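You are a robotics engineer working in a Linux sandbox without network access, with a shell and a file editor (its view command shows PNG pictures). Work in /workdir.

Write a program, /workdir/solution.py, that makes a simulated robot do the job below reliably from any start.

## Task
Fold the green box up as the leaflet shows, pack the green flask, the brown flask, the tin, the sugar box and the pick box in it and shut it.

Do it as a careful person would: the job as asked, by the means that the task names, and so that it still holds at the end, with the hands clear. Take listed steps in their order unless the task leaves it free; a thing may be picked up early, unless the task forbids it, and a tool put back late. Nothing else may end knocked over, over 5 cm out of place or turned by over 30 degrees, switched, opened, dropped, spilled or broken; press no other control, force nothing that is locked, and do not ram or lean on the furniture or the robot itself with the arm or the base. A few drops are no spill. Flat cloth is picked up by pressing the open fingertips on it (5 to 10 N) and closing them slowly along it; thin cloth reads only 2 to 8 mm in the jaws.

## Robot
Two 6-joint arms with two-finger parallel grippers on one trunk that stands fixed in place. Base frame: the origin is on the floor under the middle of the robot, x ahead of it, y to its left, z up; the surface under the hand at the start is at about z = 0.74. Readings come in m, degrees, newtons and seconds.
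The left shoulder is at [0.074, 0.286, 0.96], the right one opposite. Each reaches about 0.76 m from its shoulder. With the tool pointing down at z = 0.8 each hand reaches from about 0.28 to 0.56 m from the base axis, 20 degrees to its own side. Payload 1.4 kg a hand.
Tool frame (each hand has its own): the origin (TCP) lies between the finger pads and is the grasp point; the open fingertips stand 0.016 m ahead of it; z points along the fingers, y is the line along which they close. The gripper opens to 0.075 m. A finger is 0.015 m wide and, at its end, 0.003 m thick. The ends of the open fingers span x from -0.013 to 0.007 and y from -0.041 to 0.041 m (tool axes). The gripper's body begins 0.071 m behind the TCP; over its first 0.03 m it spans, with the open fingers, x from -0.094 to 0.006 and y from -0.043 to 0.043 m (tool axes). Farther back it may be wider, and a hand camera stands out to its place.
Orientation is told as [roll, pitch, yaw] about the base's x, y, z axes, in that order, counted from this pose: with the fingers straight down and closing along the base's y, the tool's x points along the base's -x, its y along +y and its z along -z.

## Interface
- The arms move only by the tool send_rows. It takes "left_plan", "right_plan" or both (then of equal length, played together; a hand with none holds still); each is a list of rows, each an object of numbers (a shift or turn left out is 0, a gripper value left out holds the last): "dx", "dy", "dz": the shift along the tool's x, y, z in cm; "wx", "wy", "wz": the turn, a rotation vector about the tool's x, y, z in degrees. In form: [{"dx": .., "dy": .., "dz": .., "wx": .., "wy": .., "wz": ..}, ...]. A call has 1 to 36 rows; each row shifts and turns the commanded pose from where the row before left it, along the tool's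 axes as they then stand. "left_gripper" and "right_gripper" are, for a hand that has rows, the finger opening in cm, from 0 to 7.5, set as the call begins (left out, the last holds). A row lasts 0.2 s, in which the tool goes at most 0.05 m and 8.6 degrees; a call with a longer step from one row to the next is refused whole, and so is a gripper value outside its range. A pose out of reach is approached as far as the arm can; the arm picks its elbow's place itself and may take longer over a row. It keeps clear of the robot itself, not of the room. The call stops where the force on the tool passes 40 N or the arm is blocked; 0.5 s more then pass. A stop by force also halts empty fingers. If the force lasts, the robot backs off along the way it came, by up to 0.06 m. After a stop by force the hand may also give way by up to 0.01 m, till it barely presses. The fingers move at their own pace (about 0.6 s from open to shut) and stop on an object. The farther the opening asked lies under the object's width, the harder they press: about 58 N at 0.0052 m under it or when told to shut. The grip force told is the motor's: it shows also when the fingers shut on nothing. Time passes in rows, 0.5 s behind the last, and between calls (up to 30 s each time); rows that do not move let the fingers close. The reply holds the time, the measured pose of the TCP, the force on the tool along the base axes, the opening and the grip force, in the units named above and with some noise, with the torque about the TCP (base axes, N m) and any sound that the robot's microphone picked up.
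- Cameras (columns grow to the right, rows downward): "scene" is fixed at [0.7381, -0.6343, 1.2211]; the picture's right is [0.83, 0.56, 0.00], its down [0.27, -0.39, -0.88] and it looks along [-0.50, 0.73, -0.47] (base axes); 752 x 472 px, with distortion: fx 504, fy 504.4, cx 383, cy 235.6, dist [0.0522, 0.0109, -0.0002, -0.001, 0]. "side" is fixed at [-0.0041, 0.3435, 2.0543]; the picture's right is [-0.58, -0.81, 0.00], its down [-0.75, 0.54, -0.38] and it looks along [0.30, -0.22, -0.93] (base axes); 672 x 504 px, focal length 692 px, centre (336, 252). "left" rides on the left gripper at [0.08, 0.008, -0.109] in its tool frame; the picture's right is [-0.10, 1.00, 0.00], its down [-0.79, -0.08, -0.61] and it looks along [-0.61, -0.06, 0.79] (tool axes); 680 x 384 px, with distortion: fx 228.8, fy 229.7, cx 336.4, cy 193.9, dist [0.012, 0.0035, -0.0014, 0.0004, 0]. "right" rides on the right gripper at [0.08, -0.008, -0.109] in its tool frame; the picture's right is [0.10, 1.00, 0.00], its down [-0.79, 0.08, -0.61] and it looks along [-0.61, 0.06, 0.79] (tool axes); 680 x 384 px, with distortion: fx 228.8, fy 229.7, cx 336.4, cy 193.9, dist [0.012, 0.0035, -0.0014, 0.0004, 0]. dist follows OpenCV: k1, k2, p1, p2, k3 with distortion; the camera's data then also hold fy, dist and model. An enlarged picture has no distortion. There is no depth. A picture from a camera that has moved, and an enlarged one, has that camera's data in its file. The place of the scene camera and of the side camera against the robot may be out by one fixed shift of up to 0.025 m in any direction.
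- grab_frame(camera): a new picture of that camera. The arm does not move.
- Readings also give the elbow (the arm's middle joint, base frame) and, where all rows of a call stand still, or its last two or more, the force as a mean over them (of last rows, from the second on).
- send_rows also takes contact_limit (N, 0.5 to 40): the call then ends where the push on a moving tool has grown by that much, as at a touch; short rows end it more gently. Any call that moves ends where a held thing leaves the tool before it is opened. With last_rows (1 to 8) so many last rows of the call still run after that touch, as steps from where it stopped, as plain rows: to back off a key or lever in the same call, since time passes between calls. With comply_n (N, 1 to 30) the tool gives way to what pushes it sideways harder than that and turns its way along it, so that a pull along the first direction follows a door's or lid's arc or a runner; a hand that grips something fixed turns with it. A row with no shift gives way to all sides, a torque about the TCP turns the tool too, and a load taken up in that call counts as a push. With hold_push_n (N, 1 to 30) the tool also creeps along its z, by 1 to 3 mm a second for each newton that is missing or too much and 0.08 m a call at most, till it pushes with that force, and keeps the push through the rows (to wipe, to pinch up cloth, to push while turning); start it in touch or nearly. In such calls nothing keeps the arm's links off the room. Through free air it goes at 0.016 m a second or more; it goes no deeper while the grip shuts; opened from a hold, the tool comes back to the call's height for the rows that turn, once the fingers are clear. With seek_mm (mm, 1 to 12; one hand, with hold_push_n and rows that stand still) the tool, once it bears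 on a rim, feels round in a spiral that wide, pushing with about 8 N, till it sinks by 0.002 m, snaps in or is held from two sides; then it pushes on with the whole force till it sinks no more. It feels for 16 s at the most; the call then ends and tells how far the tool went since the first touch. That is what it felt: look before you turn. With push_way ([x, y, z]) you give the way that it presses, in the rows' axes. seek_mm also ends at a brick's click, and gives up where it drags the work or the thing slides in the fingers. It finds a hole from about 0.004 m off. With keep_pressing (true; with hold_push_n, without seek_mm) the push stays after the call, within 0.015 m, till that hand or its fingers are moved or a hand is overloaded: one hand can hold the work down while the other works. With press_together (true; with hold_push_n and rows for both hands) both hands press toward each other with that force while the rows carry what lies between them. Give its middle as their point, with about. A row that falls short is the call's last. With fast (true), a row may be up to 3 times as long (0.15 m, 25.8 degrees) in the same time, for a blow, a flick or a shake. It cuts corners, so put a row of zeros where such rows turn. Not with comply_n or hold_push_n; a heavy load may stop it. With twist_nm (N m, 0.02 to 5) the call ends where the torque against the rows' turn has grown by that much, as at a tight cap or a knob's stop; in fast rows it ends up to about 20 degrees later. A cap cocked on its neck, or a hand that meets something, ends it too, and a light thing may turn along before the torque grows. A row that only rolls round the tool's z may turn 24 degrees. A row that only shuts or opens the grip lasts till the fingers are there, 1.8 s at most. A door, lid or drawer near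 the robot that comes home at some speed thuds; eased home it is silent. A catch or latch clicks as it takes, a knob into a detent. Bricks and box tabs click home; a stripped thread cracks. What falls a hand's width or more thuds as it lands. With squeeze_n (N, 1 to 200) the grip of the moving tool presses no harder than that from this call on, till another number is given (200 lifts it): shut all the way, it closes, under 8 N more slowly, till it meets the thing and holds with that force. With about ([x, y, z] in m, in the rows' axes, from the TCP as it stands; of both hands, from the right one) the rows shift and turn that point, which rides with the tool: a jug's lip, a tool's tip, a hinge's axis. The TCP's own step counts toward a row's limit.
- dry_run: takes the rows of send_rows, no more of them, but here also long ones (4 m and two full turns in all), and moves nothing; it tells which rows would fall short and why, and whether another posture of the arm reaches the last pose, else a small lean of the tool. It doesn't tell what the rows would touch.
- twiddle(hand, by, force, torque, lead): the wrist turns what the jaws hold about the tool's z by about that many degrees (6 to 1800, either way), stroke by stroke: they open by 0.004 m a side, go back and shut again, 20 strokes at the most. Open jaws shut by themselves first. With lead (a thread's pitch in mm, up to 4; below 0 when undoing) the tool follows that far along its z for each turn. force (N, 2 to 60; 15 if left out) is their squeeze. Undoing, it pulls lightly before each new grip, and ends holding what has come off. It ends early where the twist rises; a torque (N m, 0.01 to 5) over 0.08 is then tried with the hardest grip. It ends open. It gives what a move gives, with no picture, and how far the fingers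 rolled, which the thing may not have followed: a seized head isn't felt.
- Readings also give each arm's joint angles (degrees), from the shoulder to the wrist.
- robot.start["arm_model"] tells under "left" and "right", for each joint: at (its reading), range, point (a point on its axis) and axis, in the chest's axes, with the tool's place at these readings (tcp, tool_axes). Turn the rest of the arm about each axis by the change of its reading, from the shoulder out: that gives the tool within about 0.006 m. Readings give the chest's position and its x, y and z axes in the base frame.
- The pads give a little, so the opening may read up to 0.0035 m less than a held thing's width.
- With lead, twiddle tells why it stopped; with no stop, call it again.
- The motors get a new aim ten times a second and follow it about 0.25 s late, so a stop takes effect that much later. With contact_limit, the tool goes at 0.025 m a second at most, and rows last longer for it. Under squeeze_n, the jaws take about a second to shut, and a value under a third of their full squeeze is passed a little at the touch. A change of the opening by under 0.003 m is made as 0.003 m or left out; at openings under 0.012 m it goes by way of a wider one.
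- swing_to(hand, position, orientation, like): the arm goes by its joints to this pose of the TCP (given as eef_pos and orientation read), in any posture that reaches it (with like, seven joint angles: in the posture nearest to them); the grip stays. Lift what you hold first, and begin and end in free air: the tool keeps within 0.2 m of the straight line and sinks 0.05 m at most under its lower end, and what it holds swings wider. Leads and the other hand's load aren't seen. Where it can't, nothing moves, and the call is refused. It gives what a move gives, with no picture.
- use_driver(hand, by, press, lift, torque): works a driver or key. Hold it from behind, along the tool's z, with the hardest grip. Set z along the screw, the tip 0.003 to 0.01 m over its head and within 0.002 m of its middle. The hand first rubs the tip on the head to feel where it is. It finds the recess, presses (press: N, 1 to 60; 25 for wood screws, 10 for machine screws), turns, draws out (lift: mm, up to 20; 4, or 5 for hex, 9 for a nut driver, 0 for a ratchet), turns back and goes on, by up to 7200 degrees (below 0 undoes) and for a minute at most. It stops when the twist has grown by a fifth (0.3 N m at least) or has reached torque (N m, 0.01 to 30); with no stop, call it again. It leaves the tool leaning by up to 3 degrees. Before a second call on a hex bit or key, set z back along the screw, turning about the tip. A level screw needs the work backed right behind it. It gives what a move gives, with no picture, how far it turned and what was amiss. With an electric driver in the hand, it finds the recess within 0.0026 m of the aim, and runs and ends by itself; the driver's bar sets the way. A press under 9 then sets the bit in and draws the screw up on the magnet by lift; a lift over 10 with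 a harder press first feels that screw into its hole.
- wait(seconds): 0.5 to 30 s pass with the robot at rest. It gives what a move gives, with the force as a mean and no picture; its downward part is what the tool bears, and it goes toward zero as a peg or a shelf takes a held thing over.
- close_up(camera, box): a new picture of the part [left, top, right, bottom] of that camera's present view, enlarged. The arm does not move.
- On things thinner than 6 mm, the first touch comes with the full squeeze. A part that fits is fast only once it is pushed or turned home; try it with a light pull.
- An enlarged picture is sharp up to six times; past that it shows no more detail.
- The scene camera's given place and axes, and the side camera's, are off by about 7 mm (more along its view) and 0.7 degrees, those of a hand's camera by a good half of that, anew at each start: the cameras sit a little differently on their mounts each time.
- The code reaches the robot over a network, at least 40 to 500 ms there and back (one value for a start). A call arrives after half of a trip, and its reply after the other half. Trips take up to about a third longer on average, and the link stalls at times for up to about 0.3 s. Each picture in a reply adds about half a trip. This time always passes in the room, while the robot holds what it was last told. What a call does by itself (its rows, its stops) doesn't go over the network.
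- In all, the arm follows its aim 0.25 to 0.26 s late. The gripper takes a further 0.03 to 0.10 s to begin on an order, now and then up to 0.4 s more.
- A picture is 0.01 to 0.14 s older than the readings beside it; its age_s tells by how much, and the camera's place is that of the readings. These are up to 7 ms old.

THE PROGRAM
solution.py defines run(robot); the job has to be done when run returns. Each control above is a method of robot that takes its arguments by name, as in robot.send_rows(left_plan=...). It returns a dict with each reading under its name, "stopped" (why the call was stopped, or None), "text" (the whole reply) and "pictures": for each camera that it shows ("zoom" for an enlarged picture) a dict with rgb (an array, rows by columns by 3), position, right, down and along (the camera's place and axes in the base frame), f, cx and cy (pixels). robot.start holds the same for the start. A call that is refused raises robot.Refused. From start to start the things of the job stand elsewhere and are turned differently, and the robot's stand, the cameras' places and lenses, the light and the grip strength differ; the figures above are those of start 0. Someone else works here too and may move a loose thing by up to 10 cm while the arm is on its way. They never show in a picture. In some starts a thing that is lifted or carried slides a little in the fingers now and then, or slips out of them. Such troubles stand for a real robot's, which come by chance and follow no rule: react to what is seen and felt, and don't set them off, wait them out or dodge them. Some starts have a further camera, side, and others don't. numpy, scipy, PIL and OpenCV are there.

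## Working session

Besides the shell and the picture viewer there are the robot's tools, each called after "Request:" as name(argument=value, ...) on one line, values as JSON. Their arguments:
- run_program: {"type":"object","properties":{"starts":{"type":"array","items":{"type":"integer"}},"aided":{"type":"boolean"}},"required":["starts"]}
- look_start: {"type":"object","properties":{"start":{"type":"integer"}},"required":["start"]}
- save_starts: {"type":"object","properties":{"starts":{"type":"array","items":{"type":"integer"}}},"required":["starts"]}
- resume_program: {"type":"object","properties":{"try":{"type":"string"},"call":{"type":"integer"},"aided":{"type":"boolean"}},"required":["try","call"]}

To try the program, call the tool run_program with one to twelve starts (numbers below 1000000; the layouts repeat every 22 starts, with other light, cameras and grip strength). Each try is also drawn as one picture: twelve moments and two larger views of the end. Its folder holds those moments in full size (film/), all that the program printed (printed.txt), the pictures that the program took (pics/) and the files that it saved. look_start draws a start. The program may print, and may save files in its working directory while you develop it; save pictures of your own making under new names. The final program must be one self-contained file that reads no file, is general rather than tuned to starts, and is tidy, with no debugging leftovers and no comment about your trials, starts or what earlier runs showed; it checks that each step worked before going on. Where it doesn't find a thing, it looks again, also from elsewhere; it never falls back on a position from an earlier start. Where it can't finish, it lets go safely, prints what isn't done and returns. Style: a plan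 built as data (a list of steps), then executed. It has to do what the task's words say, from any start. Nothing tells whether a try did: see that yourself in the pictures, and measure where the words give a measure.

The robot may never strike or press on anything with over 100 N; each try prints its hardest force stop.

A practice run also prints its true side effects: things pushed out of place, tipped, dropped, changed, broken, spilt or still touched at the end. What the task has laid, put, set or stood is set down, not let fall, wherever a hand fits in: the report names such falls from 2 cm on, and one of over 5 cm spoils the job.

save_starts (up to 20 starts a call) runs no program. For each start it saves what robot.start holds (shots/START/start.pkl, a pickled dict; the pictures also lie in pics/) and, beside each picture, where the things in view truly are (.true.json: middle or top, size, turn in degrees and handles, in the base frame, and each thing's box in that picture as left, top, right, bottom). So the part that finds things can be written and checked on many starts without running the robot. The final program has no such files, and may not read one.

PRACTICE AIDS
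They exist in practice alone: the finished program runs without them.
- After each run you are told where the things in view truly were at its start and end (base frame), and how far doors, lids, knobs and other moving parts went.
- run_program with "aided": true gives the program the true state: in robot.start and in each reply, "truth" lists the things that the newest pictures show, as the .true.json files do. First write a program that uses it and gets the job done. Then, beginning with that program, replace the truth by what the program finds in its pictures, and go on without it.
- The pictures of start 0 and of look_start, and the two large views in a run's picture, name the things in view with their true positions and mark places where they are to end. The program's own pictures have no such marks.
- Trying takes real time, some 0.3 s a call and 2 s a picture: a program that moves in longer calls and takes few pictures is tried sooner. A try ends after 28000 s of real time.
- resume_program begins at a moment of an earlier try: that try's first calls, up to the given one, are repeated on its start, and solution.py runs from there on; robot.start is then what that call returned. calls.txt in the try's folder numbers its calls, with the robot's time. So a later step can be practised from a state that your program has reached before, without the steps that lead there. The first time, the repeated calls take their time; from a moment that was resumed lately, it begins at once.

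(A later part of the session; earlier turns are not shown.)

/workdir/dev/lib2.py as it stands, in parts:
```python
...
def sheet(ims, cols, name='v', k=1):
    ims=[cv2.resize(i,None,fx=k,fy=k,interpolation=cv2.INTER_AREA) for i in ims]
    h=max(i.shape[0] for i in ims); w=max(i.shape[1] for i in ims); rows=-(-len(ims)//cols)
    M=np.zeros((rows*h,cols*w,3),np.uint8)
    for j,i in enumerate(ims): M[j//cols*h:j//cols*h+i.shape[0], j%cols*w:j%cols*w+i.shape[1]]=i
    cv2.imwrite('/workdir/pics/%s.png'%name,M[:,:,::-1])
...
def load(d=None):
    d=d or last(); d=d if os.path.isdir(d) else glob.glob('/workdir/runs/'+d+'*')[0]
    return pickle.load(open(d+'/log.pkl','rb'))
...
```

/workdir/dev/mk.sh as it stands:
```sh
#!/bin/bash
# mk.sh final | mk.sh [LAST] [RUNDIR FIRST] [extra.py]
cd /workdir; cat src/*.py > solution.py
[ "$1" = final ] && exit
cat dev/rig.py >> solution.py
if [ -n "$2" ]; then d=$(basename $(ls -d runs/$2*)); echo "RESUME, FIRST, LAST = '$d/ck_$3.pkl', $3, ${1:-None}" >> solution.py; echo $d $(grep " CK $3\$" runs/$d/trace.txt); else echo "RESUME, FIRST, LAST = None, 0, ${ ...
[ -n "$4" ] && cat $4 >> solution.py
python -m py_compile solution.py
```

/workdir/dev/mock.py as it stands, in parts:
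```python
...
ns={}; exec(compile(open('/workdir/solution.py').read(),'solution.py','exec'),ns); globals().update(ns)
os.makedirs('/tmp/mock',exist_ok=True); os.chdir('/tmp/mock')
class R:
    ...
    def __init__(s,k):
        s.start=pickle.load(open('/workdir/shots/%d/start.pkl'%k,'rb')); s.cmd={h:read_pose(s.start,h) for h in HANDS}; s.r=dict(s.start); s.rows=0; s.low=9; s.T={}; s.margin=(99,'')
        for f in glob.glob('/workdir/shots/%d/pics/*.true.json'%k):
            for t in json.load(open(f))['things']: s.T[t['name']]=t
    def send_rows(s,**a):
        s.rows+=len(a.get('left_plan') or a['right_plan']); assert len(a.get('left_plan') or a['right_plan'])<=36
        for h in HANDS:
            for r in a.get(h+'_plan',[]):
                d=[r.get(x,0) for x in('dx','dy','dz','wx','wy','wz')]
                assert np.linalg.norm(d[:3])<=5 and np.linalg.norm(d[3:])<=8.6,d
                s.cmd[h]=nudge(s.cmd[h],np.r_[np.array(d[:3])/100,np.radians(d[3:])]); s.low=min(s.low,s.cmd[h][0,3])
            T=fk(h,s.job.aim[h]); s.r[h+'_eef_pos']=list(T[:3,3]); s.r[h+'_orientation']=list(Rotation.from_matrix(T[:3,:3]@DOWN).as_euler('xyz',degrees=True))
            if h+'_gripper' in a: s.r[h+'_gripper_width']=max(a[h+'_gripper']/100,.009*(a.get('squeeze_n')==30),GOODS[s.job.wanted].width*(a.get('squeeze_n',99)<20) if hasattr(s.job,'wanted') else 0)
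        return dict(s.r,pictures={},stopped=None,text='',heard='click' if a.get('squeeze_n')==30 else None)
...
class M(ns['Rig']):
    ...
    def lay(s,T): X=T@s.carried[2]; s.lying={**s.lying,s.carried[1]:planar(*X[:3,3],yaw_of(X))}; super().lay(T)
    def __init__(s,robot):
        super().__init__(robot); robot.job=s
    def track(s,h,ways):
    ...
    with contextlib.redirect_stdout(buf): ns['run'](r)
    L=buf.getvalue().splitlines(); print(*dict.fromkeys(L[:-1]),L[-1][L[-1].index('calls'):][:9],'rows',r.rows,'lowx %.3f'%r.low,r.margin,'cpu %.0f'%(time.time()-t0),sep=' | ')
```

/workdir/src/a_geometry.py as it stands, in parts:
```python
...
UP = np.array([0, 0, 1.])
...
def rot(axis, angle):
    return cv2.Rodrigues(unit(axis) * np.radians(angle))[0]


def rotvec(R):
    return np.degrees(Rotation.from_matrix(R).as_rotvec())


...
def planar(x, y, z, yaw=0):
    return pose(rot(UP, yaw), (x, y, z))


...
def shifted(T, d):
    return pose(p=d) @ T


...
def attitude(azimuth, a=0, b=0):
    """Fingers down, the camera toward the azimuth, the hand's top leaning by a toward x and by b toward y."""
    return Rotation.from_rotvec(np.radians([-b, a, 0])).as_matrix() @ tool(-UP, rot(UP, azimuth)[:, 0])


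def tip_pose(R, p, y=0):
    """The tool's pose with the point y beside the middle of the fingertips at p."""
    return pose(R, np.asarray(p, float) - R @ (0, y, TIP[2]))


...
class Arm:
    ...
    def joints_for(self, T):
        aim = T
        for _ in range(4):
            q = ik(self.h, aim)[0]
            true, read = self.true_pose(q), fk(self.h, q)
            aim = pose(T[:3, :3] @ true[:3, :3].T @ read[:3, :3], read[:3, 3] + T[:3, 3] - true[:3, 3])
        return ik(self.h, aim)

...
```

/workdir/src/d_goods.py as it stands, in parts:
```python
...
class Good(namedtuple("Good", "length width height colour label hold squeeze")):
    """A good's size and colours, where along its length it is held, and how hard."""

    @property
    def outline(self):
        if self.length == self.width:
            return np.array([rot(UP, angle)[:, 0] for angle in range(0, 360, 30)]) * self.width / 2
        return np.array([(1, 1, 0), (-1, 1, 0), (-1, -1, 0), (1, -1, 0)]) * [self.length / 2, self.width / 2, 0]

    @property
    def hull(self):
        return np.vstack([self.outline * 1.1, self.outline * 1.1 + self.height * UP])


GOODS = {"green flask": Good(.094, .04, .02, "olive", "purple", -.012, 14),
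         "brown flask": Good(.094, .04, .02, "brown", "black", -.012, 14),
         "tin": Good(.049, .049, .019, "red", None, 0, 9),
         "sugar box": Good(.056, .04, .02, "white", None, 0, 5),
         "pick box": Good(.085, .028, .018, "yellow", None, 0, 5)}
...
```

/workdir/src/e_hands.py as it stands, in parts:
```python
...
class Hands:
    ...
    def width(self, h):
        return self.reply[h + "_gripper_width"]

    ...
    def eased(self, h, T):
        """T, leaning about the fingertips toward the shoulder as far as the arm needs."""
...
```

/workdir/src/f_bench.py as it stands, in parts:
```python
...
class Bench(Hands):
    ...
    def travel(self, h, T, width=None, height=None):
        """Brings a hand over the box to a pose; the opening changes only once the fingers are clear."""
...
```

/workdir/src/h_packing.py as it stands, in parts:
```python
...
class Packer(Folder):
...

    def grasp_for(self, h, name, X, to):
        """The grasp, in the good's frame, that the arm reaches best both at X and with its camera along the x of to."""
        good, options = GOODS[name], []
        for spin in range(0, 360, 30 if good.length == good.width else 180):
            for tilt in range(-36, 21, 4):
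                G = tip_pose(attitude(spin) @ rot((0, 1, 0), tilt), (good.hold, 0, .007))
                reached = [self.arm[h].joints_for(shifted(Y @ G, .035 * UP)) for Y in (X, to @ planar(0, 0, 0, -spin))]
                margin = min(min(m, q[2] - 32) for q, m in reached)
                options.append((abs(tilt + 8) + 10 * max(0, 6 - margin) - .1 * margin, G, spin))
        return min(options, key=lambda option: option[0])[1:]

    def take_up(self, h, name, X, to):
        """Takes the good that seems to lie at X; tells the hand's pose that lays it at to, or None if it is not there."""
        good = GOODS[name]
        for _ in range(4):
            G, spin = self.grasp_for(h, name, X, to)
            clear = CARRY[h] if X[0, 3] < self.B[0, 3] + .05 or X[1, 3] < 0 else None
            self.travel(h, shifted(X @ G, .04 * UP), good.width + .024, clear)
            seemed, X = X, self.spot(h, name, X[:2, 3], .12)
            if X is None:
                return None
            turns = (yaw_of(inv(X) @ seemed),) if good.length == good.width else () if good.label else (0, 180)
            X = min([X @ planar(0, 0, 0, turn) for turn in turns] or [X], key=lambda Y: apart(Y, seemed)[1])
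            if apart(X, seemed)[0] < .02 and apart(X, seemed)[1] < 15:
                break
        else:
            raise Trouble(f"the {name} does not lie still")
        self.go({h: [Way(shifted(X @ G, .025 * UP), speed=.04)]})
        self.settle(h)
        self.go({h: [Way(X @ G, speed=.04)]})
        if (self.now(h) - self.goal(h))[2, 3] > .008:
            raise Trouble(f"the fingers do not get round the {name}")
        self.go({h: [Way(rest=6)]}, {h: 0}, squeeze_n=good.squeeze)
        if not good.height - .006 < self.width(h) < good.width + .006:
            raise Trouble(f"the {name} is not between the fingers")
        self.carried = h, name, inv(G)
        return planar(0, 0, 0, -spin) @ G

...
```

View /workdir/start0/pics/000_scene.png

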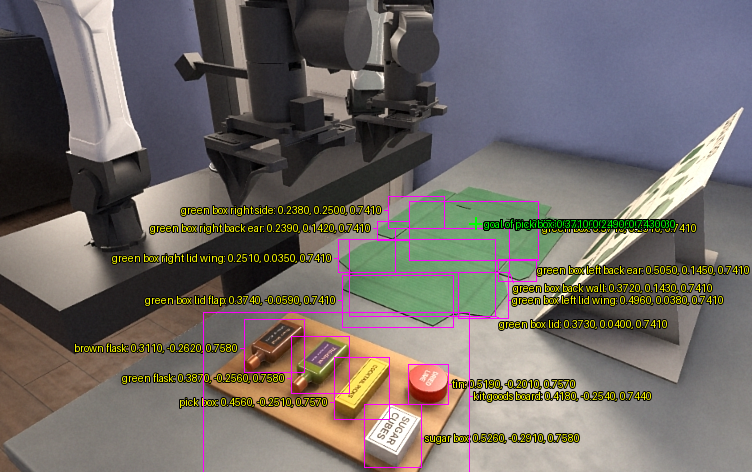

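```bash
cd /workdir && python - <<'E'
import json,glob,numpy as np
for k in range(20):
    T={}
    for f in glob.glob('shots/%d/pics/*.true.json'%k):
        for t in json.load(open(f))['things']: T[t['name']]=t
    s='%2d box %.2f %.2f %4.0f |'%(k,*T['green box']['centre'][:2],(T['green box']['yaw']+360)%360-180)
    for n in ('green flask','brown flask','tin','sugar box','pick box'):
        t=T.get(n); s+=' %.2f %.2f %4.0f |'%(*t['centre'][:2],t['yaw']) if t else ' ---- |'
    L=[t for n,t in T.items() if 'leaf' in n]
    print(s,[(np.round(t['centre'],2).tolist(),round(t['yaw'])) for t in L])
print(L, [n for n in T])
E
```

```text
 0 box 0.37 0.25    1 | 0.39 -0.26  -86 | 0.31 -0.26  -86 | 0.52 -0.20  -86 | 0.53 -0.29  -86 | 0.46 -0.25  -86 | []
 1 box 0.44 0.35   -9 | 0.52 -0.19   76 | 0.60 -0.21   76 | 0.38 -0.20   76 | 0.40 -0.11   76 | 0.46 -0.17   76 | []
 2 box 0.40 0.26   12 | 0.38 -0.19  -90 | 0.30 -0.19  -90 | 0.51 -0.14  -90 | 0.51 -0.23  -90 | 0.45 -0.19  -90 | []
 3 box 0.46 0.25    3 | 0.43 -0.19  -90 | 0.35 -0.19  -90 | 0.56 -0.14  -90 | 0.56 -0.23  -90 | 0.50 -0.19  -90 | []
 4 box 0.37 0.30  -12 | 0.53 -0.22  115 | 0.59 -0.19  115 | 0.42 -0.32  115 | 0.38 -0.24  115 | 0.46 -0.25  115 | []
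 5 box 0.38 0.14   -6 | 0.34 -0.38  -93 | 0.27 -0.38  -93 | 0.48 -0.34  -93 | 0.48 -0.43  -93 | 0.41 -0.38  -93 | []
 6 box 0.46 0.34   -3 | 0.43 -0.09  -90 | 0.35 -0.09  -90 | 0.56 -0.04  -90 | 0.56 -0.14  -90 | 0.50 -0.09  -90 | []
 7 box 0.50 0.26   10 | 0.51 -0.27 -115 | 0.44 -0.24 -115 | 0.65 -0.29 -115 | 0.61 -0.37 -115 | 0.57 -0.30 -115 | []
 8 box 0.43 0.26   12 | 0.47 -0.28  101 | 0.55 -0.27  101 | 0.35 -0.35  101 | 0.33 -0.26  101 | 0.40 -0.29  101 | []
 9 box 0.42 0.16  -10 | 0.41 -0.41    8 | 0.43 -0.48    8 | 0.35 -0.28    8 | 0.44 -0.27    8 | 0.41 -0.34    8 | []
10 box 0.34 0.26   -3 | 0.44 -0.24  103 | 0.51 -0.22  103 | 0.32 -0.31  103 | 0.30 -0.23  103 | 0.37 -0.26  103 | []
11 box 0.41 0.26    2 | 0.31 -0.27    1 | 0.31 -0.34    1 | 0.26 -0.13    1 | 0.35 -0.13    1 | 0.31 -0.20    1 | []
12 box 0.48 0.20   10 | 0.43 -0.25  -88 | 0.35 -0.25  -88 | 0.56 -0.20  -88 | 0.56 -0.29  -88 | 0.50 -0.25  -88 | []
13 box 0.48 0.26   -2 | 0.48 -0.26  -75 | 0.41 -0.28  -75 | 0.60 -0.18  -75 | 0.63 -0.27  -75 | 0.55 -0.24  -75 | []
14 box 0.41 0.14   -6 | 0.38 -0.35  -85 | 0.30 -0.36  -85 | 0.51 -0.30  -85 | 0.52 -0.39  -85 | 0.45 -0.35  -85 | []
15 box 0.43 0.24    0 | 0.50 -0.24   82 | 0.57 -0.26   82 | 0.35 -0.27   82 | 0.37 -0.18   82 | 0.43 -0.23   82 | []
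16 box 0.48 0.21    7 | 0.42 -0.31  -95 | 0.34 -0.31  -95 | 0.56 -0.28  -95 | 0.55 -0.37  -95 | 0.49 -0.32  -95 | []
17 box 0.42 0.20   -2 | 0.50 -0.31  116 | 0.57 -0.28  116 | 0.40 -0.41  116 | 0.36 -0.33  116 | 0.44 -0.34  116 | []
18 box 0.46 0.21   -8 | 0.52 -0.32  101 | 0.60 -0.31  101 | 0.40 -0.39  101 | 0.38 -0.30  101 | 0.46 -0.34  101 | []
19 box 0.46 0.14   -2 | 0.37 -0.29  -89 | 0.29 -0.30  -89 | 0.50 -0.25  -89 | 0.51 -0.34  -89 | 0.44 -0.29  -89 | []
[] ['green box', 'green flask', 'green box inside', 'brown flask', 'tin', 'sugar box', 'pick box', 'green box right back ear', 'kit goods board', 'green box right lid wing', 'green box right side', 'green box back wall', 'green box lid', 'green box lid flap', 'green box right front ear', 'green box front wall']
```

```bash
cd /workdir && python - <<'E'
import re
p='src/h_packing.py'; s=open(p).read()
old=s[s.index("    def grasp_for"):s.index("    def take_up")]
new='''    def grasp_for(self, h, name, X, to):
        """The grasp, in the good's frame, that the arm reaches best both at X and with its camera along the x of to."""
        good, options = GOODS[name], []
        spins = range(0, 360, 30 if good.length == good.width else 90 if good.length < .06 and h == "right" else 180)
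        for roll in (0, 4, -4, 8, -8, 12, -12):
            for spin, tilt in itertools.product(spins, range(-36, 21, 4)):
                R = attitude(spin) @ rot((0, 1, 0), tilt) @ rot((1, 0, 0), roll)
                G = tip_pose(R, (good.hold, 0, .007 + .0002 * abs(roll)))
                reached = [self.arm[h].joints_for(shifted(Y @ G, .025 * UP)) for Y in (X, to @ planar(0, 0, 0, -spin))]
                margin = min(min(m, q[2] - 30) for q, m in reached)
                cost = abs(tilt + 8) + 4 * abs(roll) + 2000 * (good.across(spin) - good.width) + 10 * max(0, 6 - margin)
                options.append((cost - .1 * margin, G, spin))
            if min(option[0] for option in options) < 4 * abs(roll) + 16:
                break
        return min(options, key=lambda option: option[0])[1:]

'''
s=s.replace(old,new)
s=s.replace("self.travel(h, shifted(X @ G, .04 * UP), good.width + .024, clear)","self.travel(h, self.eased(h, shifted(X @ G, .04 * UP)), good.across(spin) + .024, clear)")
s=s.replace("self.width(h) < good.width + .006","self.width(h) < good.across(spin) + .006")
open(p,'w').write(s)
p='src/d_goods.py'; s=open(p).read()
s=s.replace('''    @property
    def hull(self):''','''    def across(self, spin):
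        """The width between the fingers of a hand that is turned by spin from the good's length."""
        return np.ptp(self.outline @ rot(UP, spin)[:, 1])

    @property
    def hull(self):''')
open(p,'w').write(s)
p='dev/mock.py'; s=open(p).read()
s=s.replace("s.low=min(s.low,s.cmd[h][0,3])","s.low=min(s.low,(round(s.cmd[h][0,3],3),h,[f.name for f in traceback.extract_stack() if f.name not in('go','work','travel','send','call','send_rows')][-2:])) if s.cmd[h][0,3]<s.low[0] else s.low").replace("s.low=9","s.low=(9,)").replace("'lowx %.3f'%r.low","r.low")
s=s.replace("    def __init__(s,robot):\n        super().__init__(robot); robot.job=s","    def grasp_for(s,h,name,X,to):\n        G,spin=super().grasp_for(h,name,X,to); s.span=GOODS[name].across(spin)\n        if VERB: print(h[0],name[:5],spin,np.round(rotvec(attitude(spin).T@G[:3,:3]))[:2])\n        return G,spin\n    def __init__(s,robot):\n        super().__init__(robot); robot.job=s")
s=s.replace("GOODS[s.job.wanted].width*(a.get('squeeze_n',99)<20) if hasattr(s.job,'wanted') else 0","s.job.span*(a.get('squeeze_n',99)<20) if hasattr(s.job,'span') else 0")
s=s.replace("os.makedirs('/tmp/mock',exist_ok=True); os.chdir('/tmp/mock')","D='/tmp/mock%d'%os.getpid(); os.makedirs(D,exist_ok=True); os.chdir(D); VERB=os.environ.get('V')")
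open(p,'w').write(s)
E
dev/mk.sh && (V=1 python dev/mock.py 7 13 16 > /tmp/a.txt & V=1 python dev/mock.py 1 18 11 >/tmp/b.txt; wait; cat /tmp/a.txt /tmp/b.txt)
```

```text
7 r green 0 [ 0. -8.] | l green 0 [ 0. -8.] | r brown 0 [ 0. -8.] | l brown 0 [ 0. -8.] | r tin 300 [  0. -28.] | l tin 270 [ 0. -8.] | r sugar 0 [  4. -28.] | l sugar 0 [ 0. -8.] | r pick  0 [ 0. -8.] | l pick  0 [ 0. -8.] | calls 430 | rows | 4249 | (np.float64(0.237), 'right', ['station', 'park']) | (2, 'left', 'J4', 'lift_edge', 'pinch') | cpu 23
13 r green 180 [ 0. -8.] | l green 180 [ 0. -8.] | r brown 180 [ 0. -8.] | l brown 180 [ 0. -8.] | r tin 270 [  0. -20.] | l tin 240 [-0. -8.] | r sugar 270 [ -0. -24.] | l sugar 180 [ 0. -8.] | r pick  180 [ 0. -8.] | l pick  180 [ 0. -8.] | calls 430 | rows | 4245 | (np.float64(0.273), 'right', ['lift_edge', 'brace']) | (2, 'left', 'J4', 'lift_edge', 'pinch') | cpu 22
16 r green 0 [ 0. -8.] | l green 0 [ 0. -8.] | r brown 0 [ 0. -8.] | l brown 0 [ 0. -8.] | r tin 0 [ 0. -8.] | l tin 330 [ 0. -8.] | r sugar 180 [ 0. -8.] | l sugar 180 [ 0. -8.] | r pick  0 [ 0. -8.] | l pick  0 [ 0. -8.] | calls 430 | rows | 4244 | (np.float64(0.22), 'right', ['station', 'park']) | (2, 'left', 'J4', 'lift_edge', 'pinch') | cpu 20
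1 r green 180 [ 0. -8.] | l green 180 [ 0. -8.] | r brown 0 [0. 4.] | l brown 0 [ 0. -8.] | r tin 150 [ 0. -8.] | l tin 120 [-0. -8.] | r sugar 180 [ 0. -8.] | l sugar 180 [ 0. -8.] | r pick  180 [ 0. -8.] | l pick  180 [ 0. -8.] | calls 417 | rows | 4119 | (np.float64(0.255), 'right', ['station', 'park']) | (2, 'left', 'J4', 'carry_out', 'lock_front') | cpu 20
18 r green 0 [ 0. -8.] | l green 0 [ 0. -8.] | r brown 180 [ 4. -4.] | l brown 180 [ 0. -8.] | r tin 120 [-0. -8.] | l tin 90 [ 0. -8.] | r sugar 0 [ 0. -8.] | l sugar 0 [ 0. -8.] | r pick  0 [ 0. -8.] | l pick  0 [ 0. -8.] | calls 430 | rows | 4228 | (np.float64(0.256), 'right', ['station', 'park']) | (3, 'left', 'J4', 'carry_out', 'lock_front') | cpu 21
11 r green 180 [ 0. -8.] | l green 180 [ 0. -8.] | r brown 180 [ 0. -8.] | l brown 180 [ 0. -8.] | r tin 150 [ 0. -8.] | l tin 90 [ 0. -8.] | r sugar 180 [ 0. -8.] | l sugar 180 [ 0. -8.] | r pick  180 [ 0. -8.] | l pick  180 [ 0. -8.] | calls 418 | rows | 4083 | (np.float64(0.255), 'right', ['pack', 'carry']) | (4, 'left', 'J4', 'carry_out', 'lock_front') | cpu 19
```

```bash
cd /workdir && dev/mk.sh 23 063 17; grep -n "" runs/063_start0/calls.txt | tail -5
```

```text
063_start0 346 mark CK 17
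342:342 903.2 s send_rows
343:343 905.0 s send_rows
344:344 907.3 s send_rows
345:345 909.1 s send_rows
346:346 909.3 s grab_frame
```

Request:
resume_program(try="063_start0", call=346, aided=true)

```text
start 0: the program ran to its end; ended at 1139 s after 94 calls; force stops 0; side effects: none; picture: runs/064_start0/film.png
truly, at the start (base frame, m): green box middle [0.371, 0.251, 0.741], turned -179.0 degrees; green flask middle [0.387, -0.256, 0.758], turned -86.0 degrees; green box inside top [0.371, 0.249, 0.743], turned -179.0 degrees; brown flask middle [0.311, -0.262, 0.758], turned -86.0 degrees; tin middle [0.519, -0.201, 0.757], turned -86.0 degrees; sugar box middle [0.526, -0.291, 0.758], turned -86.0 degrees; pick box middle [0.456, -0.251, 0.757], turned -86.0 degrees; green box right lid wing middle [0.251, 0.035, 0.741], turned to 0.0 degrees (shut 90.0, open 0.0); green box lid middle [0.373, 0.04, 0.741], turned to 0.0 degrees (shut 90.0, open 0.0); green box right back ear middle [0.239, 0.142, 0.741], turned to 0.0 degrees (shut 90.0, open 0.0); green box back wall middle [0.372, 0.143, 0.741], turned to -0.0 degrees (shut 90.0, open 0.0); green box lid flap middle [0.374, -0.059, 0.741], turned to 0.0 degrees (shut 90.0, open 0.0); kit goods board middle [0.418, -0.254, 0.744], turned -86.0 degrees; green box right side middle [0.238, 0.25, 0.741], turned to 0.0 degrees (shut 90.0, open 0.0); green box left lid wing middle [0.496, 0.038, 0.741], turned to 0.0 degrees (shut 90.0, open 0.0); green box left back ear middle [0.505, 0.145, 0.741], turned to 0.0 degrees (shut 90.0, open 0.0)
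truly, at the end (base frame, m): green box middle [0.394, 0.255, 0.741], turned -101.0 degrees; green flask middle [0.38, 0.191, 0.753], turned -11.0 degrees; green box inside top [0.396, 0.255, 0.743], turned -101.0 degrees; brown flask middle [0.393, 0.24, 0.753], turned -11.0 degrees; tin middle [0.519, -0.201, 0.757], turned -86.0 degrees; sugar box middle [0.526, -0.291, 0.758], turned -86.0 degrees; pick box middle [0.456, -0.251, 0.757], turned -86.0 degrees; green box left front ear middle [0.331, 0.346, 0.768], turned to 89.6 degrees (shut 90.0, open 0.0); green box left side middle [0.414, 0.36, 0.768], turned to 89.1 degrees (shut 90.0, open 0.0); kit goods board middle [0.418, -0.254, 0.744], turned -86.0 degrees; green box wall top middle [0.317, 0.27, 0.795], turned to 88.1 degrees (shut 90.0, open 0.0); green box front wall middle [0.314, 0.27, 0.768], turned to 89.5 degrees (shut 90.0, open 0.0); green box inner wall middle [0.321, 0.269, 0.769], turned to 91.1 degrees (shut 90.0, open 0.0); green box left back ear middle [0.488, 0.317, 0.768], turned to 85.5 degrees (shut 90.0, open 0.0); green box left lid wing middle [0.568, 0.328, 0.851], turned to 85.6 degrees (shut 90.0, open 0.0); green box right front ear middle [0.303, 0.193, 0.768], turned to 89.6 degrees (shut 90.0, open 0.0)
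truly, parts that move: green box right lid wing turns from 90 (shut) to 0 (open) degrees: 0 at the start, 0 to 149.2 on the way, 88.7 at the end; green box lid turns from 90 (shut) to 0 (open) degrees: 0 at the start, -0.8 to 20.9 on the way, 7.8 at the end; green box right back ear turns from 90 (shut) to 0 (open) degrees: 0 at the start, -6.1 to 145.7 on the way, 85.5 at the end; green box back wall turns from 90 (shut) to 0 (open) degrees: -0 at the start, -0 to 65.4 on the way, 41.9 at the end; green box lid flap turns from 90 (shut) to 0 (open) degrees: 0 at the start, 0 to 121.6 on the way, 71.5 at the end; green box right side turns from 90 (shut) to 0 (open) degrees: 0 at the start, 0 to 90.5 on the way, 89.1 at the end; green box left lid wing turns from 90 (shut) to 0 (open) degrees: 0 at the start, 0 to 144.2 on the way, 85.6 at the end; green box left back ear turns from 90 (shut) to 0 (open) degrees: 0 at the start, -7.5 to 145.5 on the way, 85.5 at the end
Trying to pack the brown flask: the brown flask does not lie well in the box
Trying to pack the brown flask: the brown flask is not to be seen
GAVE UP at 18
calls 440 sim 1139 real 240
```

```bash
cd /workdir && cat runs/064_start0/trace.txt | cut -c1-170; ls runs/064_start0/pics
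```

```text
346 run STEP 17 pack the green flask
347 approach L 0 78 71 e 0 -0 0 F 0 0 -0 w35/0 box 3 -3 0 inner=92  
348 approach LOOK n116 s0.97 c0.99 k1 B 387 304 0 box -1 -3 0  
349 approach L 2 78 71 e 2 -0 -0 F -0 0 1 w35/0 box -1 -3 0   
350 grip_front L 1 79 26 e 1 0 -0 F 0 0 -0 w35/0 box -1 -3 0   
351 grip_front L 3 79 26 e 3 1 -0 F -0 0 0 w9/27 box -1 -2 0 top=88  
352 carry_front L -77 -27 26 e 2 3 -0 F -0 -1 -1 w9/27 box -1 -48 78   
353 release_front L 4 72 86 e 4 -6 0 F -1 1 1 w35/0 box -4 -1 -2   
354 survey L 4 72 219 e 4 -7 1 F -1 1 -0 w35/0 box -4 -1 -2   
355 survey L -69 -29 210 e 1 1 -0 F -0 -0 0 w0/44 box -4 -1 -2   
356 survey LOOK n294 s0.80 c0.93 k1 B 385 259 79 box -3 -1 -1  
357 spot SPOT scene green flask 0.46 err -8 -5 z0 yaw -4 [ 0.38  -0.262]
358 park L 193 123 199 e 1 0 1 F -0 -0 -0 w0/44 box -3 -1 -1   
359 take_up R -504 -85 54 e -3 4 0 F 1 -0 -1 w64/0 box -3 -1 -1   
360 spot SPOT right green flask 0.61 err -3 0 z0 yaw -2 [ 0.373 -0.258]
361 take_up R -501 -80 39 e -3 2 1 F 1 -0 -0 w64/0 box -3 -1 -1   
362 settle R -499 -81 37 e -2 1 -1 F 0 0 2 w64/0 box -3 -1 -1   
363 take_up R -499 -80 15 e -1 1 2 F 0 -0 0 w64/0 box -3 -1 -1   
364 take_up R -499 -80 12 e -2 2 -1 F 0 0 2 w40/12 box -3 -1 -1   
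365 carry R -218 1 65 e -1 5 -4 F -0 -0 3 w40/12 box -3 -1 -1   
366 lay R -219 2 29 e -2 6 -4 F 0 -1 2 w40/12 box -3 -1 -1   
367 settle R -215 -2 31 e 2 1 -2 F -0 -0 1 w40/12 box -3 -1 -1   
368 settle R -214 -5 31 e 2 -2 -2 F -0 0 0 w40/12 box -3 -1 -1   
369 lay R -220 -1 4 e -3 2 -2 F 0 -0 -0 w40/12 box -3 -1 -1   
370 lay R -213 -6 77 e 4 -2 1 F -0 0 -1 w47/0 box -3 -1 -1   
371 park R -562 -48 209 e -3 2 1 F 1 -0 -0 w47/0 box -3 -1 -1   
372 take_up L -220 -2 44 e -3 2 -2 F 0 -0 1 w64/0 box -3 -1 -1   
373 spot SPOT left green flask 0.69 err -9 -3 z0 yaw -0 [0.356 0.044]
374 take_up L -220 0 30 e -1 0 -1 F 0 -0 1 w64/0 box -3 -1 -1   
375 take_up L -219 1 5 e -1 1 -0 F -0 -0 0 w64/0 box -3 -1 -1   
376 take_up L -220 -0 4 e -1 0 -1 F 0 0 2 w40/13 box -3 -1 -1   
377 carry L -64 12 91 e 1 -1 -3 F -0 0 1 w40/12 box -3 -1 -1   
378 pack LOOK n82 s0.67 c0.97 k5 B 389 261 79 box -5 2 -0  
379 carry L -66 12 92 e -1 -1 -1 F 0 0 2 w40/12 box -5 2 -0   
380 lay L -66 15 38 e -1 2 -1 F 0 -0 1 w40/12 box -5 2 -0   
381 lay L -67 9 16 e -1 -4 6 F -0 -0 -5 w40/12 box -5 2 -0   
382 lay L -66 8 82 e -1 -5 2 F -0 0 -1 w46/0 box -5 2 -0   
383 survey L -67 7 220 e -2 -6 1 F 0 1 0 w46/0 box -5 2 -0   
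384 survey L 1 25 211 e 1 -5 1 F 0 1 -1 w0/41 box -5 2 -0   
385 survey LOOK n188 s0.92 c0.89 k1 B 388 260 79 box -4 2 -1  
386 spot SPOT left green flask 0.55 err -6 -3 z0 yaw -1 [0.378 0.194]
386 mark CK 18
386 run STEP 18 pack the brown flask
387 spot SPOT scene brown flask 0.48 err -10 -5 z0 yaw -5 [ 0.304 -0.27 ]
388 take_up R -528 -7 54 e -4 4 1 F 1 -0 -2 w64/0 box -4 2 -1   
389 spot SPOT right brown flask 0.80 err -1 -2 z0 yaw -1 [ 0.299 -0.261]
390 take_up R -521 -3 40 e -4 1 2 F 1 -0 -2 w64/0 box -4 2 -1   
391 settle R -519 -3 36 e -2 2 -3 F 0 0 3 w64/0 box -4 2 -1   
392 settle R -517 -4 39 e -0 1 0 F 0 -0 1 w64/0 box -4 2 -1   
393 take_up R -518 -2 15 e -1 3 1 F 0 -0 -0 w64/0 box -4 2 -1   
394 take_up R -518 -4 14 e -1 1 1 F 0 0 0 w40/15 box -4 2 -1   
395 carry R -219 6 65 e -1 6 -4 F -0 -1 3 w40/15 box -4 2 -1   
396 lay R -221 7 29 e -3 7 -5 F -0 -1 4 w40/15 box -4 2 -1   
397 settle R -216 2 33 e 3 1 -1 F -0 -0 1 w40/15 box -4 2 -1   
398 settle R -219 2 33 e -0 1 -1 F -0 -0 1 w40/15 box -4 2 -1   
399 lay R -221 3 5 e -2 3 -0 F 0 -0 -0 w40/15 box -4 2 -1   
400 lay R -216 -0 79 e 2 -1 4 F -0 -0 -1 w46/0 box -4 2 -1   
401 park R -564 -42 209 e -3 3 0 F 1 -0 0 w46/0 box -4 2 -1   
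402 take_up L -219 3 44 e -1 3 -1 F 0 -0 2 w64/0 box -4 2 -1   
403 spot SPOT left brown flask 0.74 err -7 -3 z0 yaw -1 [0.356 0.044]
404 take_up L -219 3 30 e 1 -0 -0 F -0 0 -0 w64/0 box -4 2 -1   
405 take_up L -220 3 4 e 0 -0 -1 F -0 0 1 w64/0 box -4 2 -1   
406 take_up L -220 3 4 e -0 -1 -2 F 0 0 1 w40/16 box -4 2 -1   
407 carry L -16 11 91 e -0 -2 -3 F 0 0 2 w40/15 box -4 2 -1   
408 pack LOOK n106 s0.79 c0.96 k5 B 395 260 79 box -6 8 -1  
409 carry L -18 12 93 e -2 -1 -1 F 0 0 1 w40/16 box -6 8 -1   
410 lay L -17 13 35 e -1 -0 -1 F 0 0 1 w40/16 box -6 8 -1   
411 lay L -17 12 10 e -1 -1 1 F 0 -0 -3 w40/15 box -6 8 -1   
412 lay L -16 6 82 e -0 -7 3 F 0 1 -1 w46/0 box -6 8 -1   
413 survey L -17 8 221 e -1 -5 2 F 0 1 -1 w46/0 box -6 8 -1   
414 survey L -2 27 208 e -2 -3 -2 F 0 0 1 w0/40 box -6 8 -1   
415 survey LOOK n191 s0.92 c0.87 k1 B 387 259 79 box -3 1 -1  
416 spot SPOT left brown flask 0.33  
417 back_off L 0 21 207 e -2 -2 -3 F 0 0 2 w20/0 box -3 1 -1   
418 park L 191 124 201 e -1 -0 2 F 0 0 -1 w20/0 box -3 1 -1   
419 back_off R -564 -44 209 e -4 3 0 F 1 -0 0 w67/0 box -3 1 -1   
420 survey L 194 121 220 e 3 -3 2 F -0 0 -1 w20/0 box -3 1 -1   
421 survey L -4 31 209 e -4 1 -1 F 1 -0 1 w0/44 box -3 1 -1   
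422 survey LOOK n177 s0.95 c0.86 k1 B 386 257 79 box -1 -0 -1  
423 spot SPOT scene brown flask 0.31  
424 park L 192 124 196 e -1 -1 -2 F 0 0 1 w0/45 box -1 -0 -1   
425 glimpses R -423 -114 219 e 0 2 0 F 0 -0 0 w0/41 box -1 -0 -1   
426 spot SPOT right brown flask 0.30  
427 glimpses R -572 -143 220 e -2 2 1 F 1 -0 -1 w0/42 box -1 -0 -1   
428 spot SPOT right brown flask 0.32  
429 glimpses R -486 -160 223 e 0 -2 4 F 0 -0 -2 w0/42 box -1 -0 -1   
430 spot SPOT right brown flask 0.30  
431 glimpses R -249 -58 217 e 1 5 -2 F -0 -0 2 w0/42 box -1 -0 -1   
432 spot SPOT right brown flask 0.30  
433 park R -560 -48 212 e -2 2 3 F 1 -0 -2 w0/42 box -1 -0 -1   
434 glimpses L -126 -91 240 e -3 -3 2 F 0 -0 -2 w0/45 box -1 -0 -1   
435 spot SPOT left brown flask 0.29  
436 glimpses L 98 -16 237 e 1 -0 -2 F -0 0 1 w0/44 box -1 -0 -1   
437 spot SPOT left brown flask 0.33  
438 back_off L 98 -16 237 e 1 -0 -2 F -0 1 2 w20/0 box -1 -0 -1   
439 park L 192 125 196 e -1 0 -3 F 0 -0 2 w20/0 box -1 -0 -1   
440 back_off R -561 -48 210 e -3 2 1 F 1 0 -0 w20/0 box -1 -0 -1   
398_left.json
398_left.png
400_left.json
400_left.png
408_left.json
408_left.png
409_scene.json
409_scene.png
412_right.json
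412_right.png
425_left.json
425_left.png
431_left.json
431_left.png
438_left.json
438_left.png
439_left.json
439_left.png
440_scene.json
440_scene.png
442_right.json
442_right.png
456_left.json
456_left.png
462_left.json
462_left.png
469_left.json
469_left.png
470_left.json
470_left.png
476_left.json
476_left.png
477_scene.json
477_scene.png
480_right.json
480_right.png
482_right.json
482_right.png
484_right.json
484_right.png
486_right.json
486_right.png
489_left.json
489_left.png
491_left.json
491_left.png
```

```bash
cd /workdir && cat > /tmp/s.py <<'E'
exec(open('/workdir/dev/lib2.py').read())
d='/workdir/runs/064_start0/pics/'
sheet([cv2.imread(d+f)[:,:,::-1] for f in ('412_right.png','431_left.png','462_left.png','470_left.png','476_left.png','477_scene.png')],2)
E
python /tmp/s.py
```

```text
(no output)
```

View /workdir/pics/v.png

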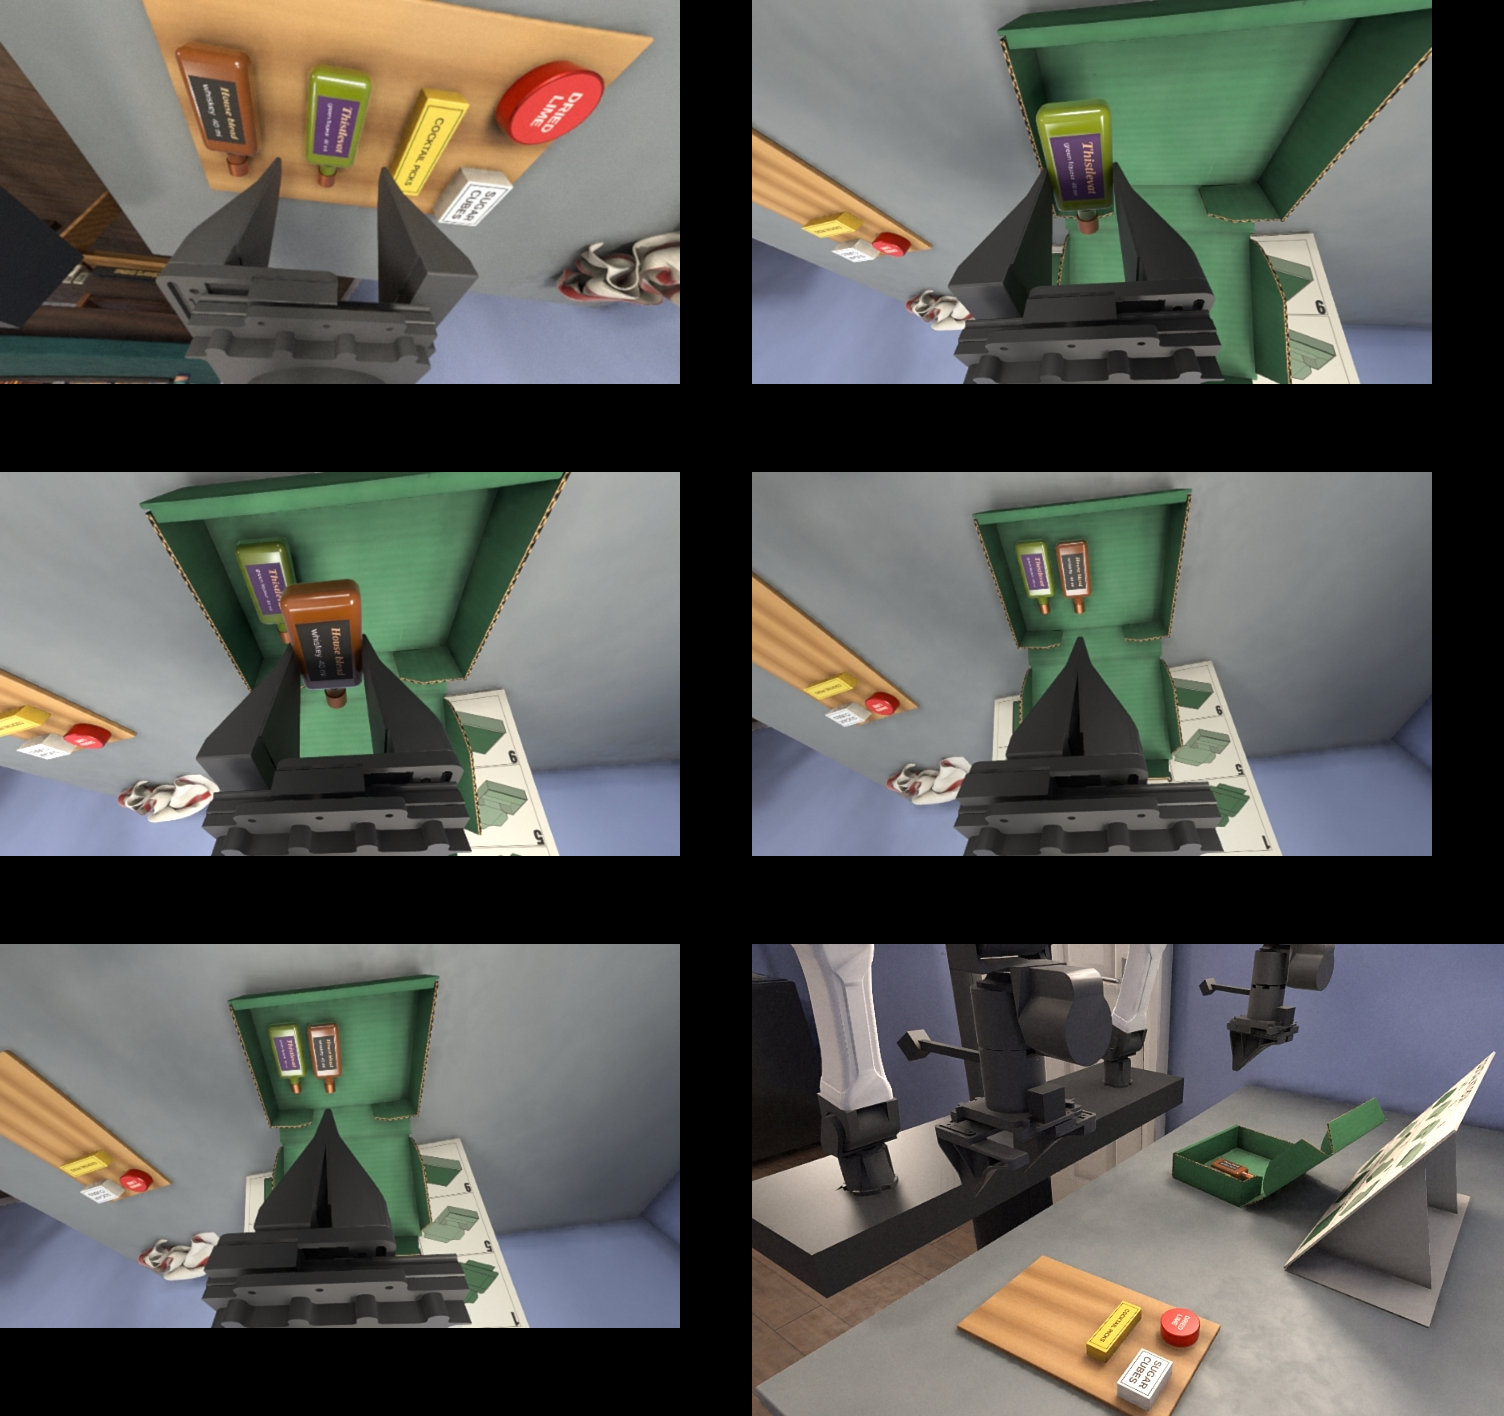

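```bash
cd /workdir && cat > /tmp/s.py <<'E'
exec(open('/workdir/dev/lib2.py').read())
ims=[]
for k in range(20):
    for cam in ('scene','right'):
        f=glob.glob('/workdir/shots/%d/pics/*_%s.png'%(k,cam))[0]; T=json.load(open(f[:-4]+'.true.json'))['things']
        b=[t['box'] for t in T if t['name'] in GOODS]
        im=cv2.imread(f)[:,:,::-1]
        if not b: ims.append(np.zeros((130,190,3),np.uint8)); continue
        b=np.array(b); l,t,r,bt=b[:,0].min()-12,b[:,1].min()-12,b[:,2].max()+12,b[:,3].max()+12
        c=im[max(0,int(t)):int(bt),max(0,int(l)):int(r)]; s=min(190/c.shape[1],130/c.shape[0]); ims.append(cv2.resize(c,None,fx=s,fy=s,interpolation=cv2.INTER_AREA))
sheet(ims,8)
print(T[0])
E
python /tmp/s.py
```

```text
Traceback (most recent call last):
  File "/tmp/s.py", line 6, in <module>
    b=[t['box'] for t in T if t['name'] in GOODS]
       ~^^^^^^^
KeyError: 'box'
```

View /workdir/pics/v.png

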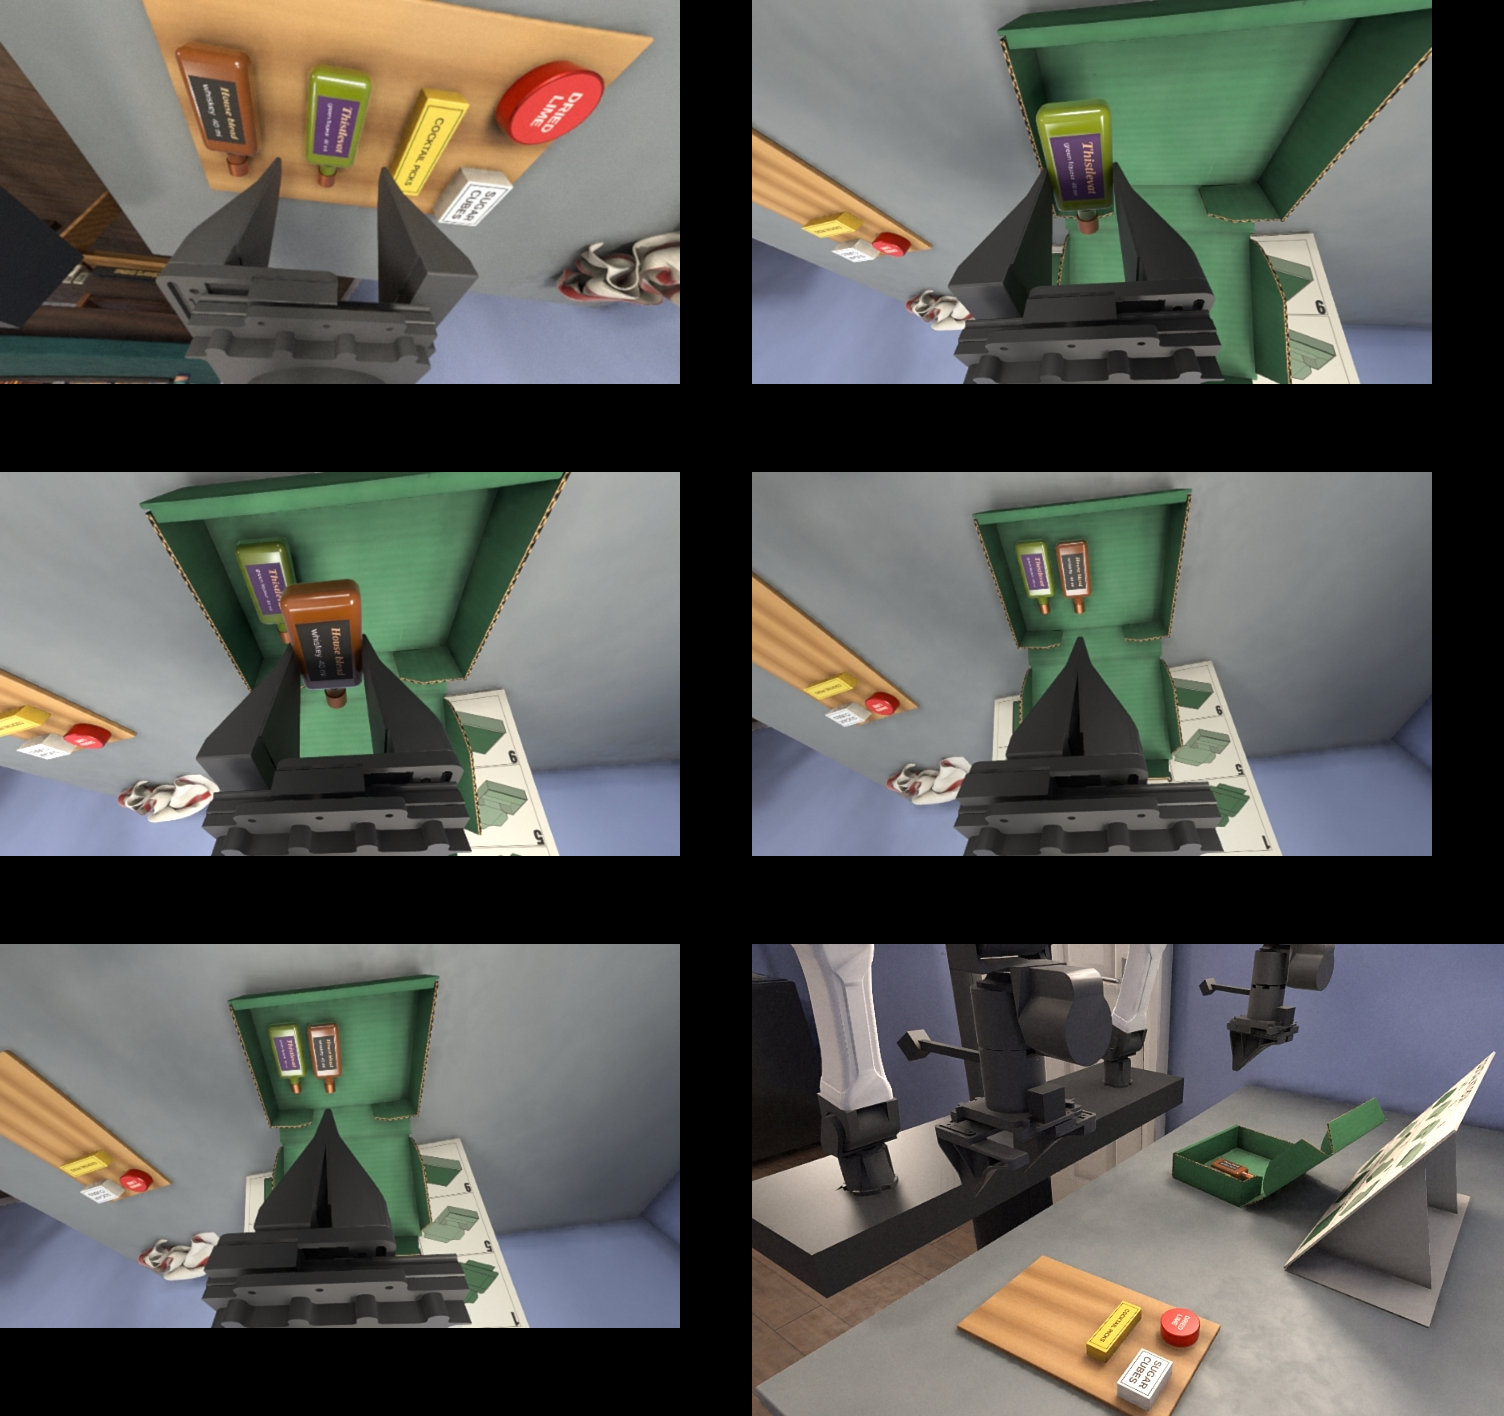

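```bash
cd /workdir && python -c "
import json;T=json.load(open('shots/3/pics/'+sorted(__import__('os').listdir('shots/3/pics'))[2]));print([t for t in T['things'] if t['name']=='tin'] or T['things'][0])"; cat dev/t1.py | head -30
```

```text
[{'name': 'tin', 'centre': [0.563, -0.145, 0.757], 'size': [0.049, 0.049, 0.019], 'yaw': -90.0, 'tilt': 0, 'foot_top_z': [0.748, 0.767], 'box': [202, 226, 229, 247]}]
exec(open('/workdir/dev/lib2.py').read())
ims=[]
REL={"green flask":(0,-.069),"brown flask":(.001,-.145),"tin":(-.046,.066),"sugar box":(.044,.067),"pick box":(0,0)}
for s in (0,2,5,9,10,12,14,16,17,19,13,6):
    S=pickle.load(open('shots/%d/start.pkl'%s,'rb')); p=S['pictures']['right']; T={}
    for f in glob.glob('shots/%d/pics/*.true.json'%s):
        for t in json.load(open(f))['things']: T[t['name']]=t
    si=Sight(p,camera_pose(p),[(read_pose(S,'right'),.075)]); t0=time.time(); im=p['rgb'].copy(); out=[]
    for n,g in GOODS.items():
        X,sc=find_good(si,n,T['pick box']['centre'],.2)
        out.append('%.2f/%d/%4.0f'%(sc,X[2,3]>.745,(yaw_of(X)-T[n]['yaw']+180)%360-180))
        P=apply(X,np.array([(1,0,0),(1,1,0),(-1,1,0),(-1,-1,0),(1,-1,0),(1,0,0),(0,0,0)])*[g.length/2,g.width/2,0]+[0,0,g.height])
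        cv2.polylines(im,[np.round(project(p,si.C,P)).astype(np.int32)],False,(0,255,255) if sc>.35 else (255,0,255),1)
    print(s,*out,'%.1fs'%(time.time()-t0)); c=project(p,si.C,np.array(T['pick box']['centre'])); x=int(np.clip(c[0]-150,0,380)); ims.append(im[:240,x:x+300])
sheet(ims,4,k=1.25)
L=load('057')
for l in L:
    if l['tag'].startswith('hover'):
        h=list(l['pictures'])[0]; n=l['tag'][6:]; si=Sight(l['pictures'][h],l['T'][h]@l['mount'][h],[(l['T'][h],l[h+'_gripper_width'])]); X,sc=find_good(si,n,l['T'][h][:3,3],.12)
        G=inv(X)@l['goal'][h]; print(h,n,'%.2f'%sc,X[2,3],np.round(apply(G,TIP)[:2]*1000,1),'%.1f'%((yaw_of(G@pose(DOWN))+90)%180-90))
```

```bash
cd /workdir && sed -i "s/if t\['name'\] in GOODS\]/if t['name'] in GOODS and 'box' in t]/; s/^print(T\[0\])//" /tmp/s.py && python /tmp/s.py && echo ok
```

```text
ok
```

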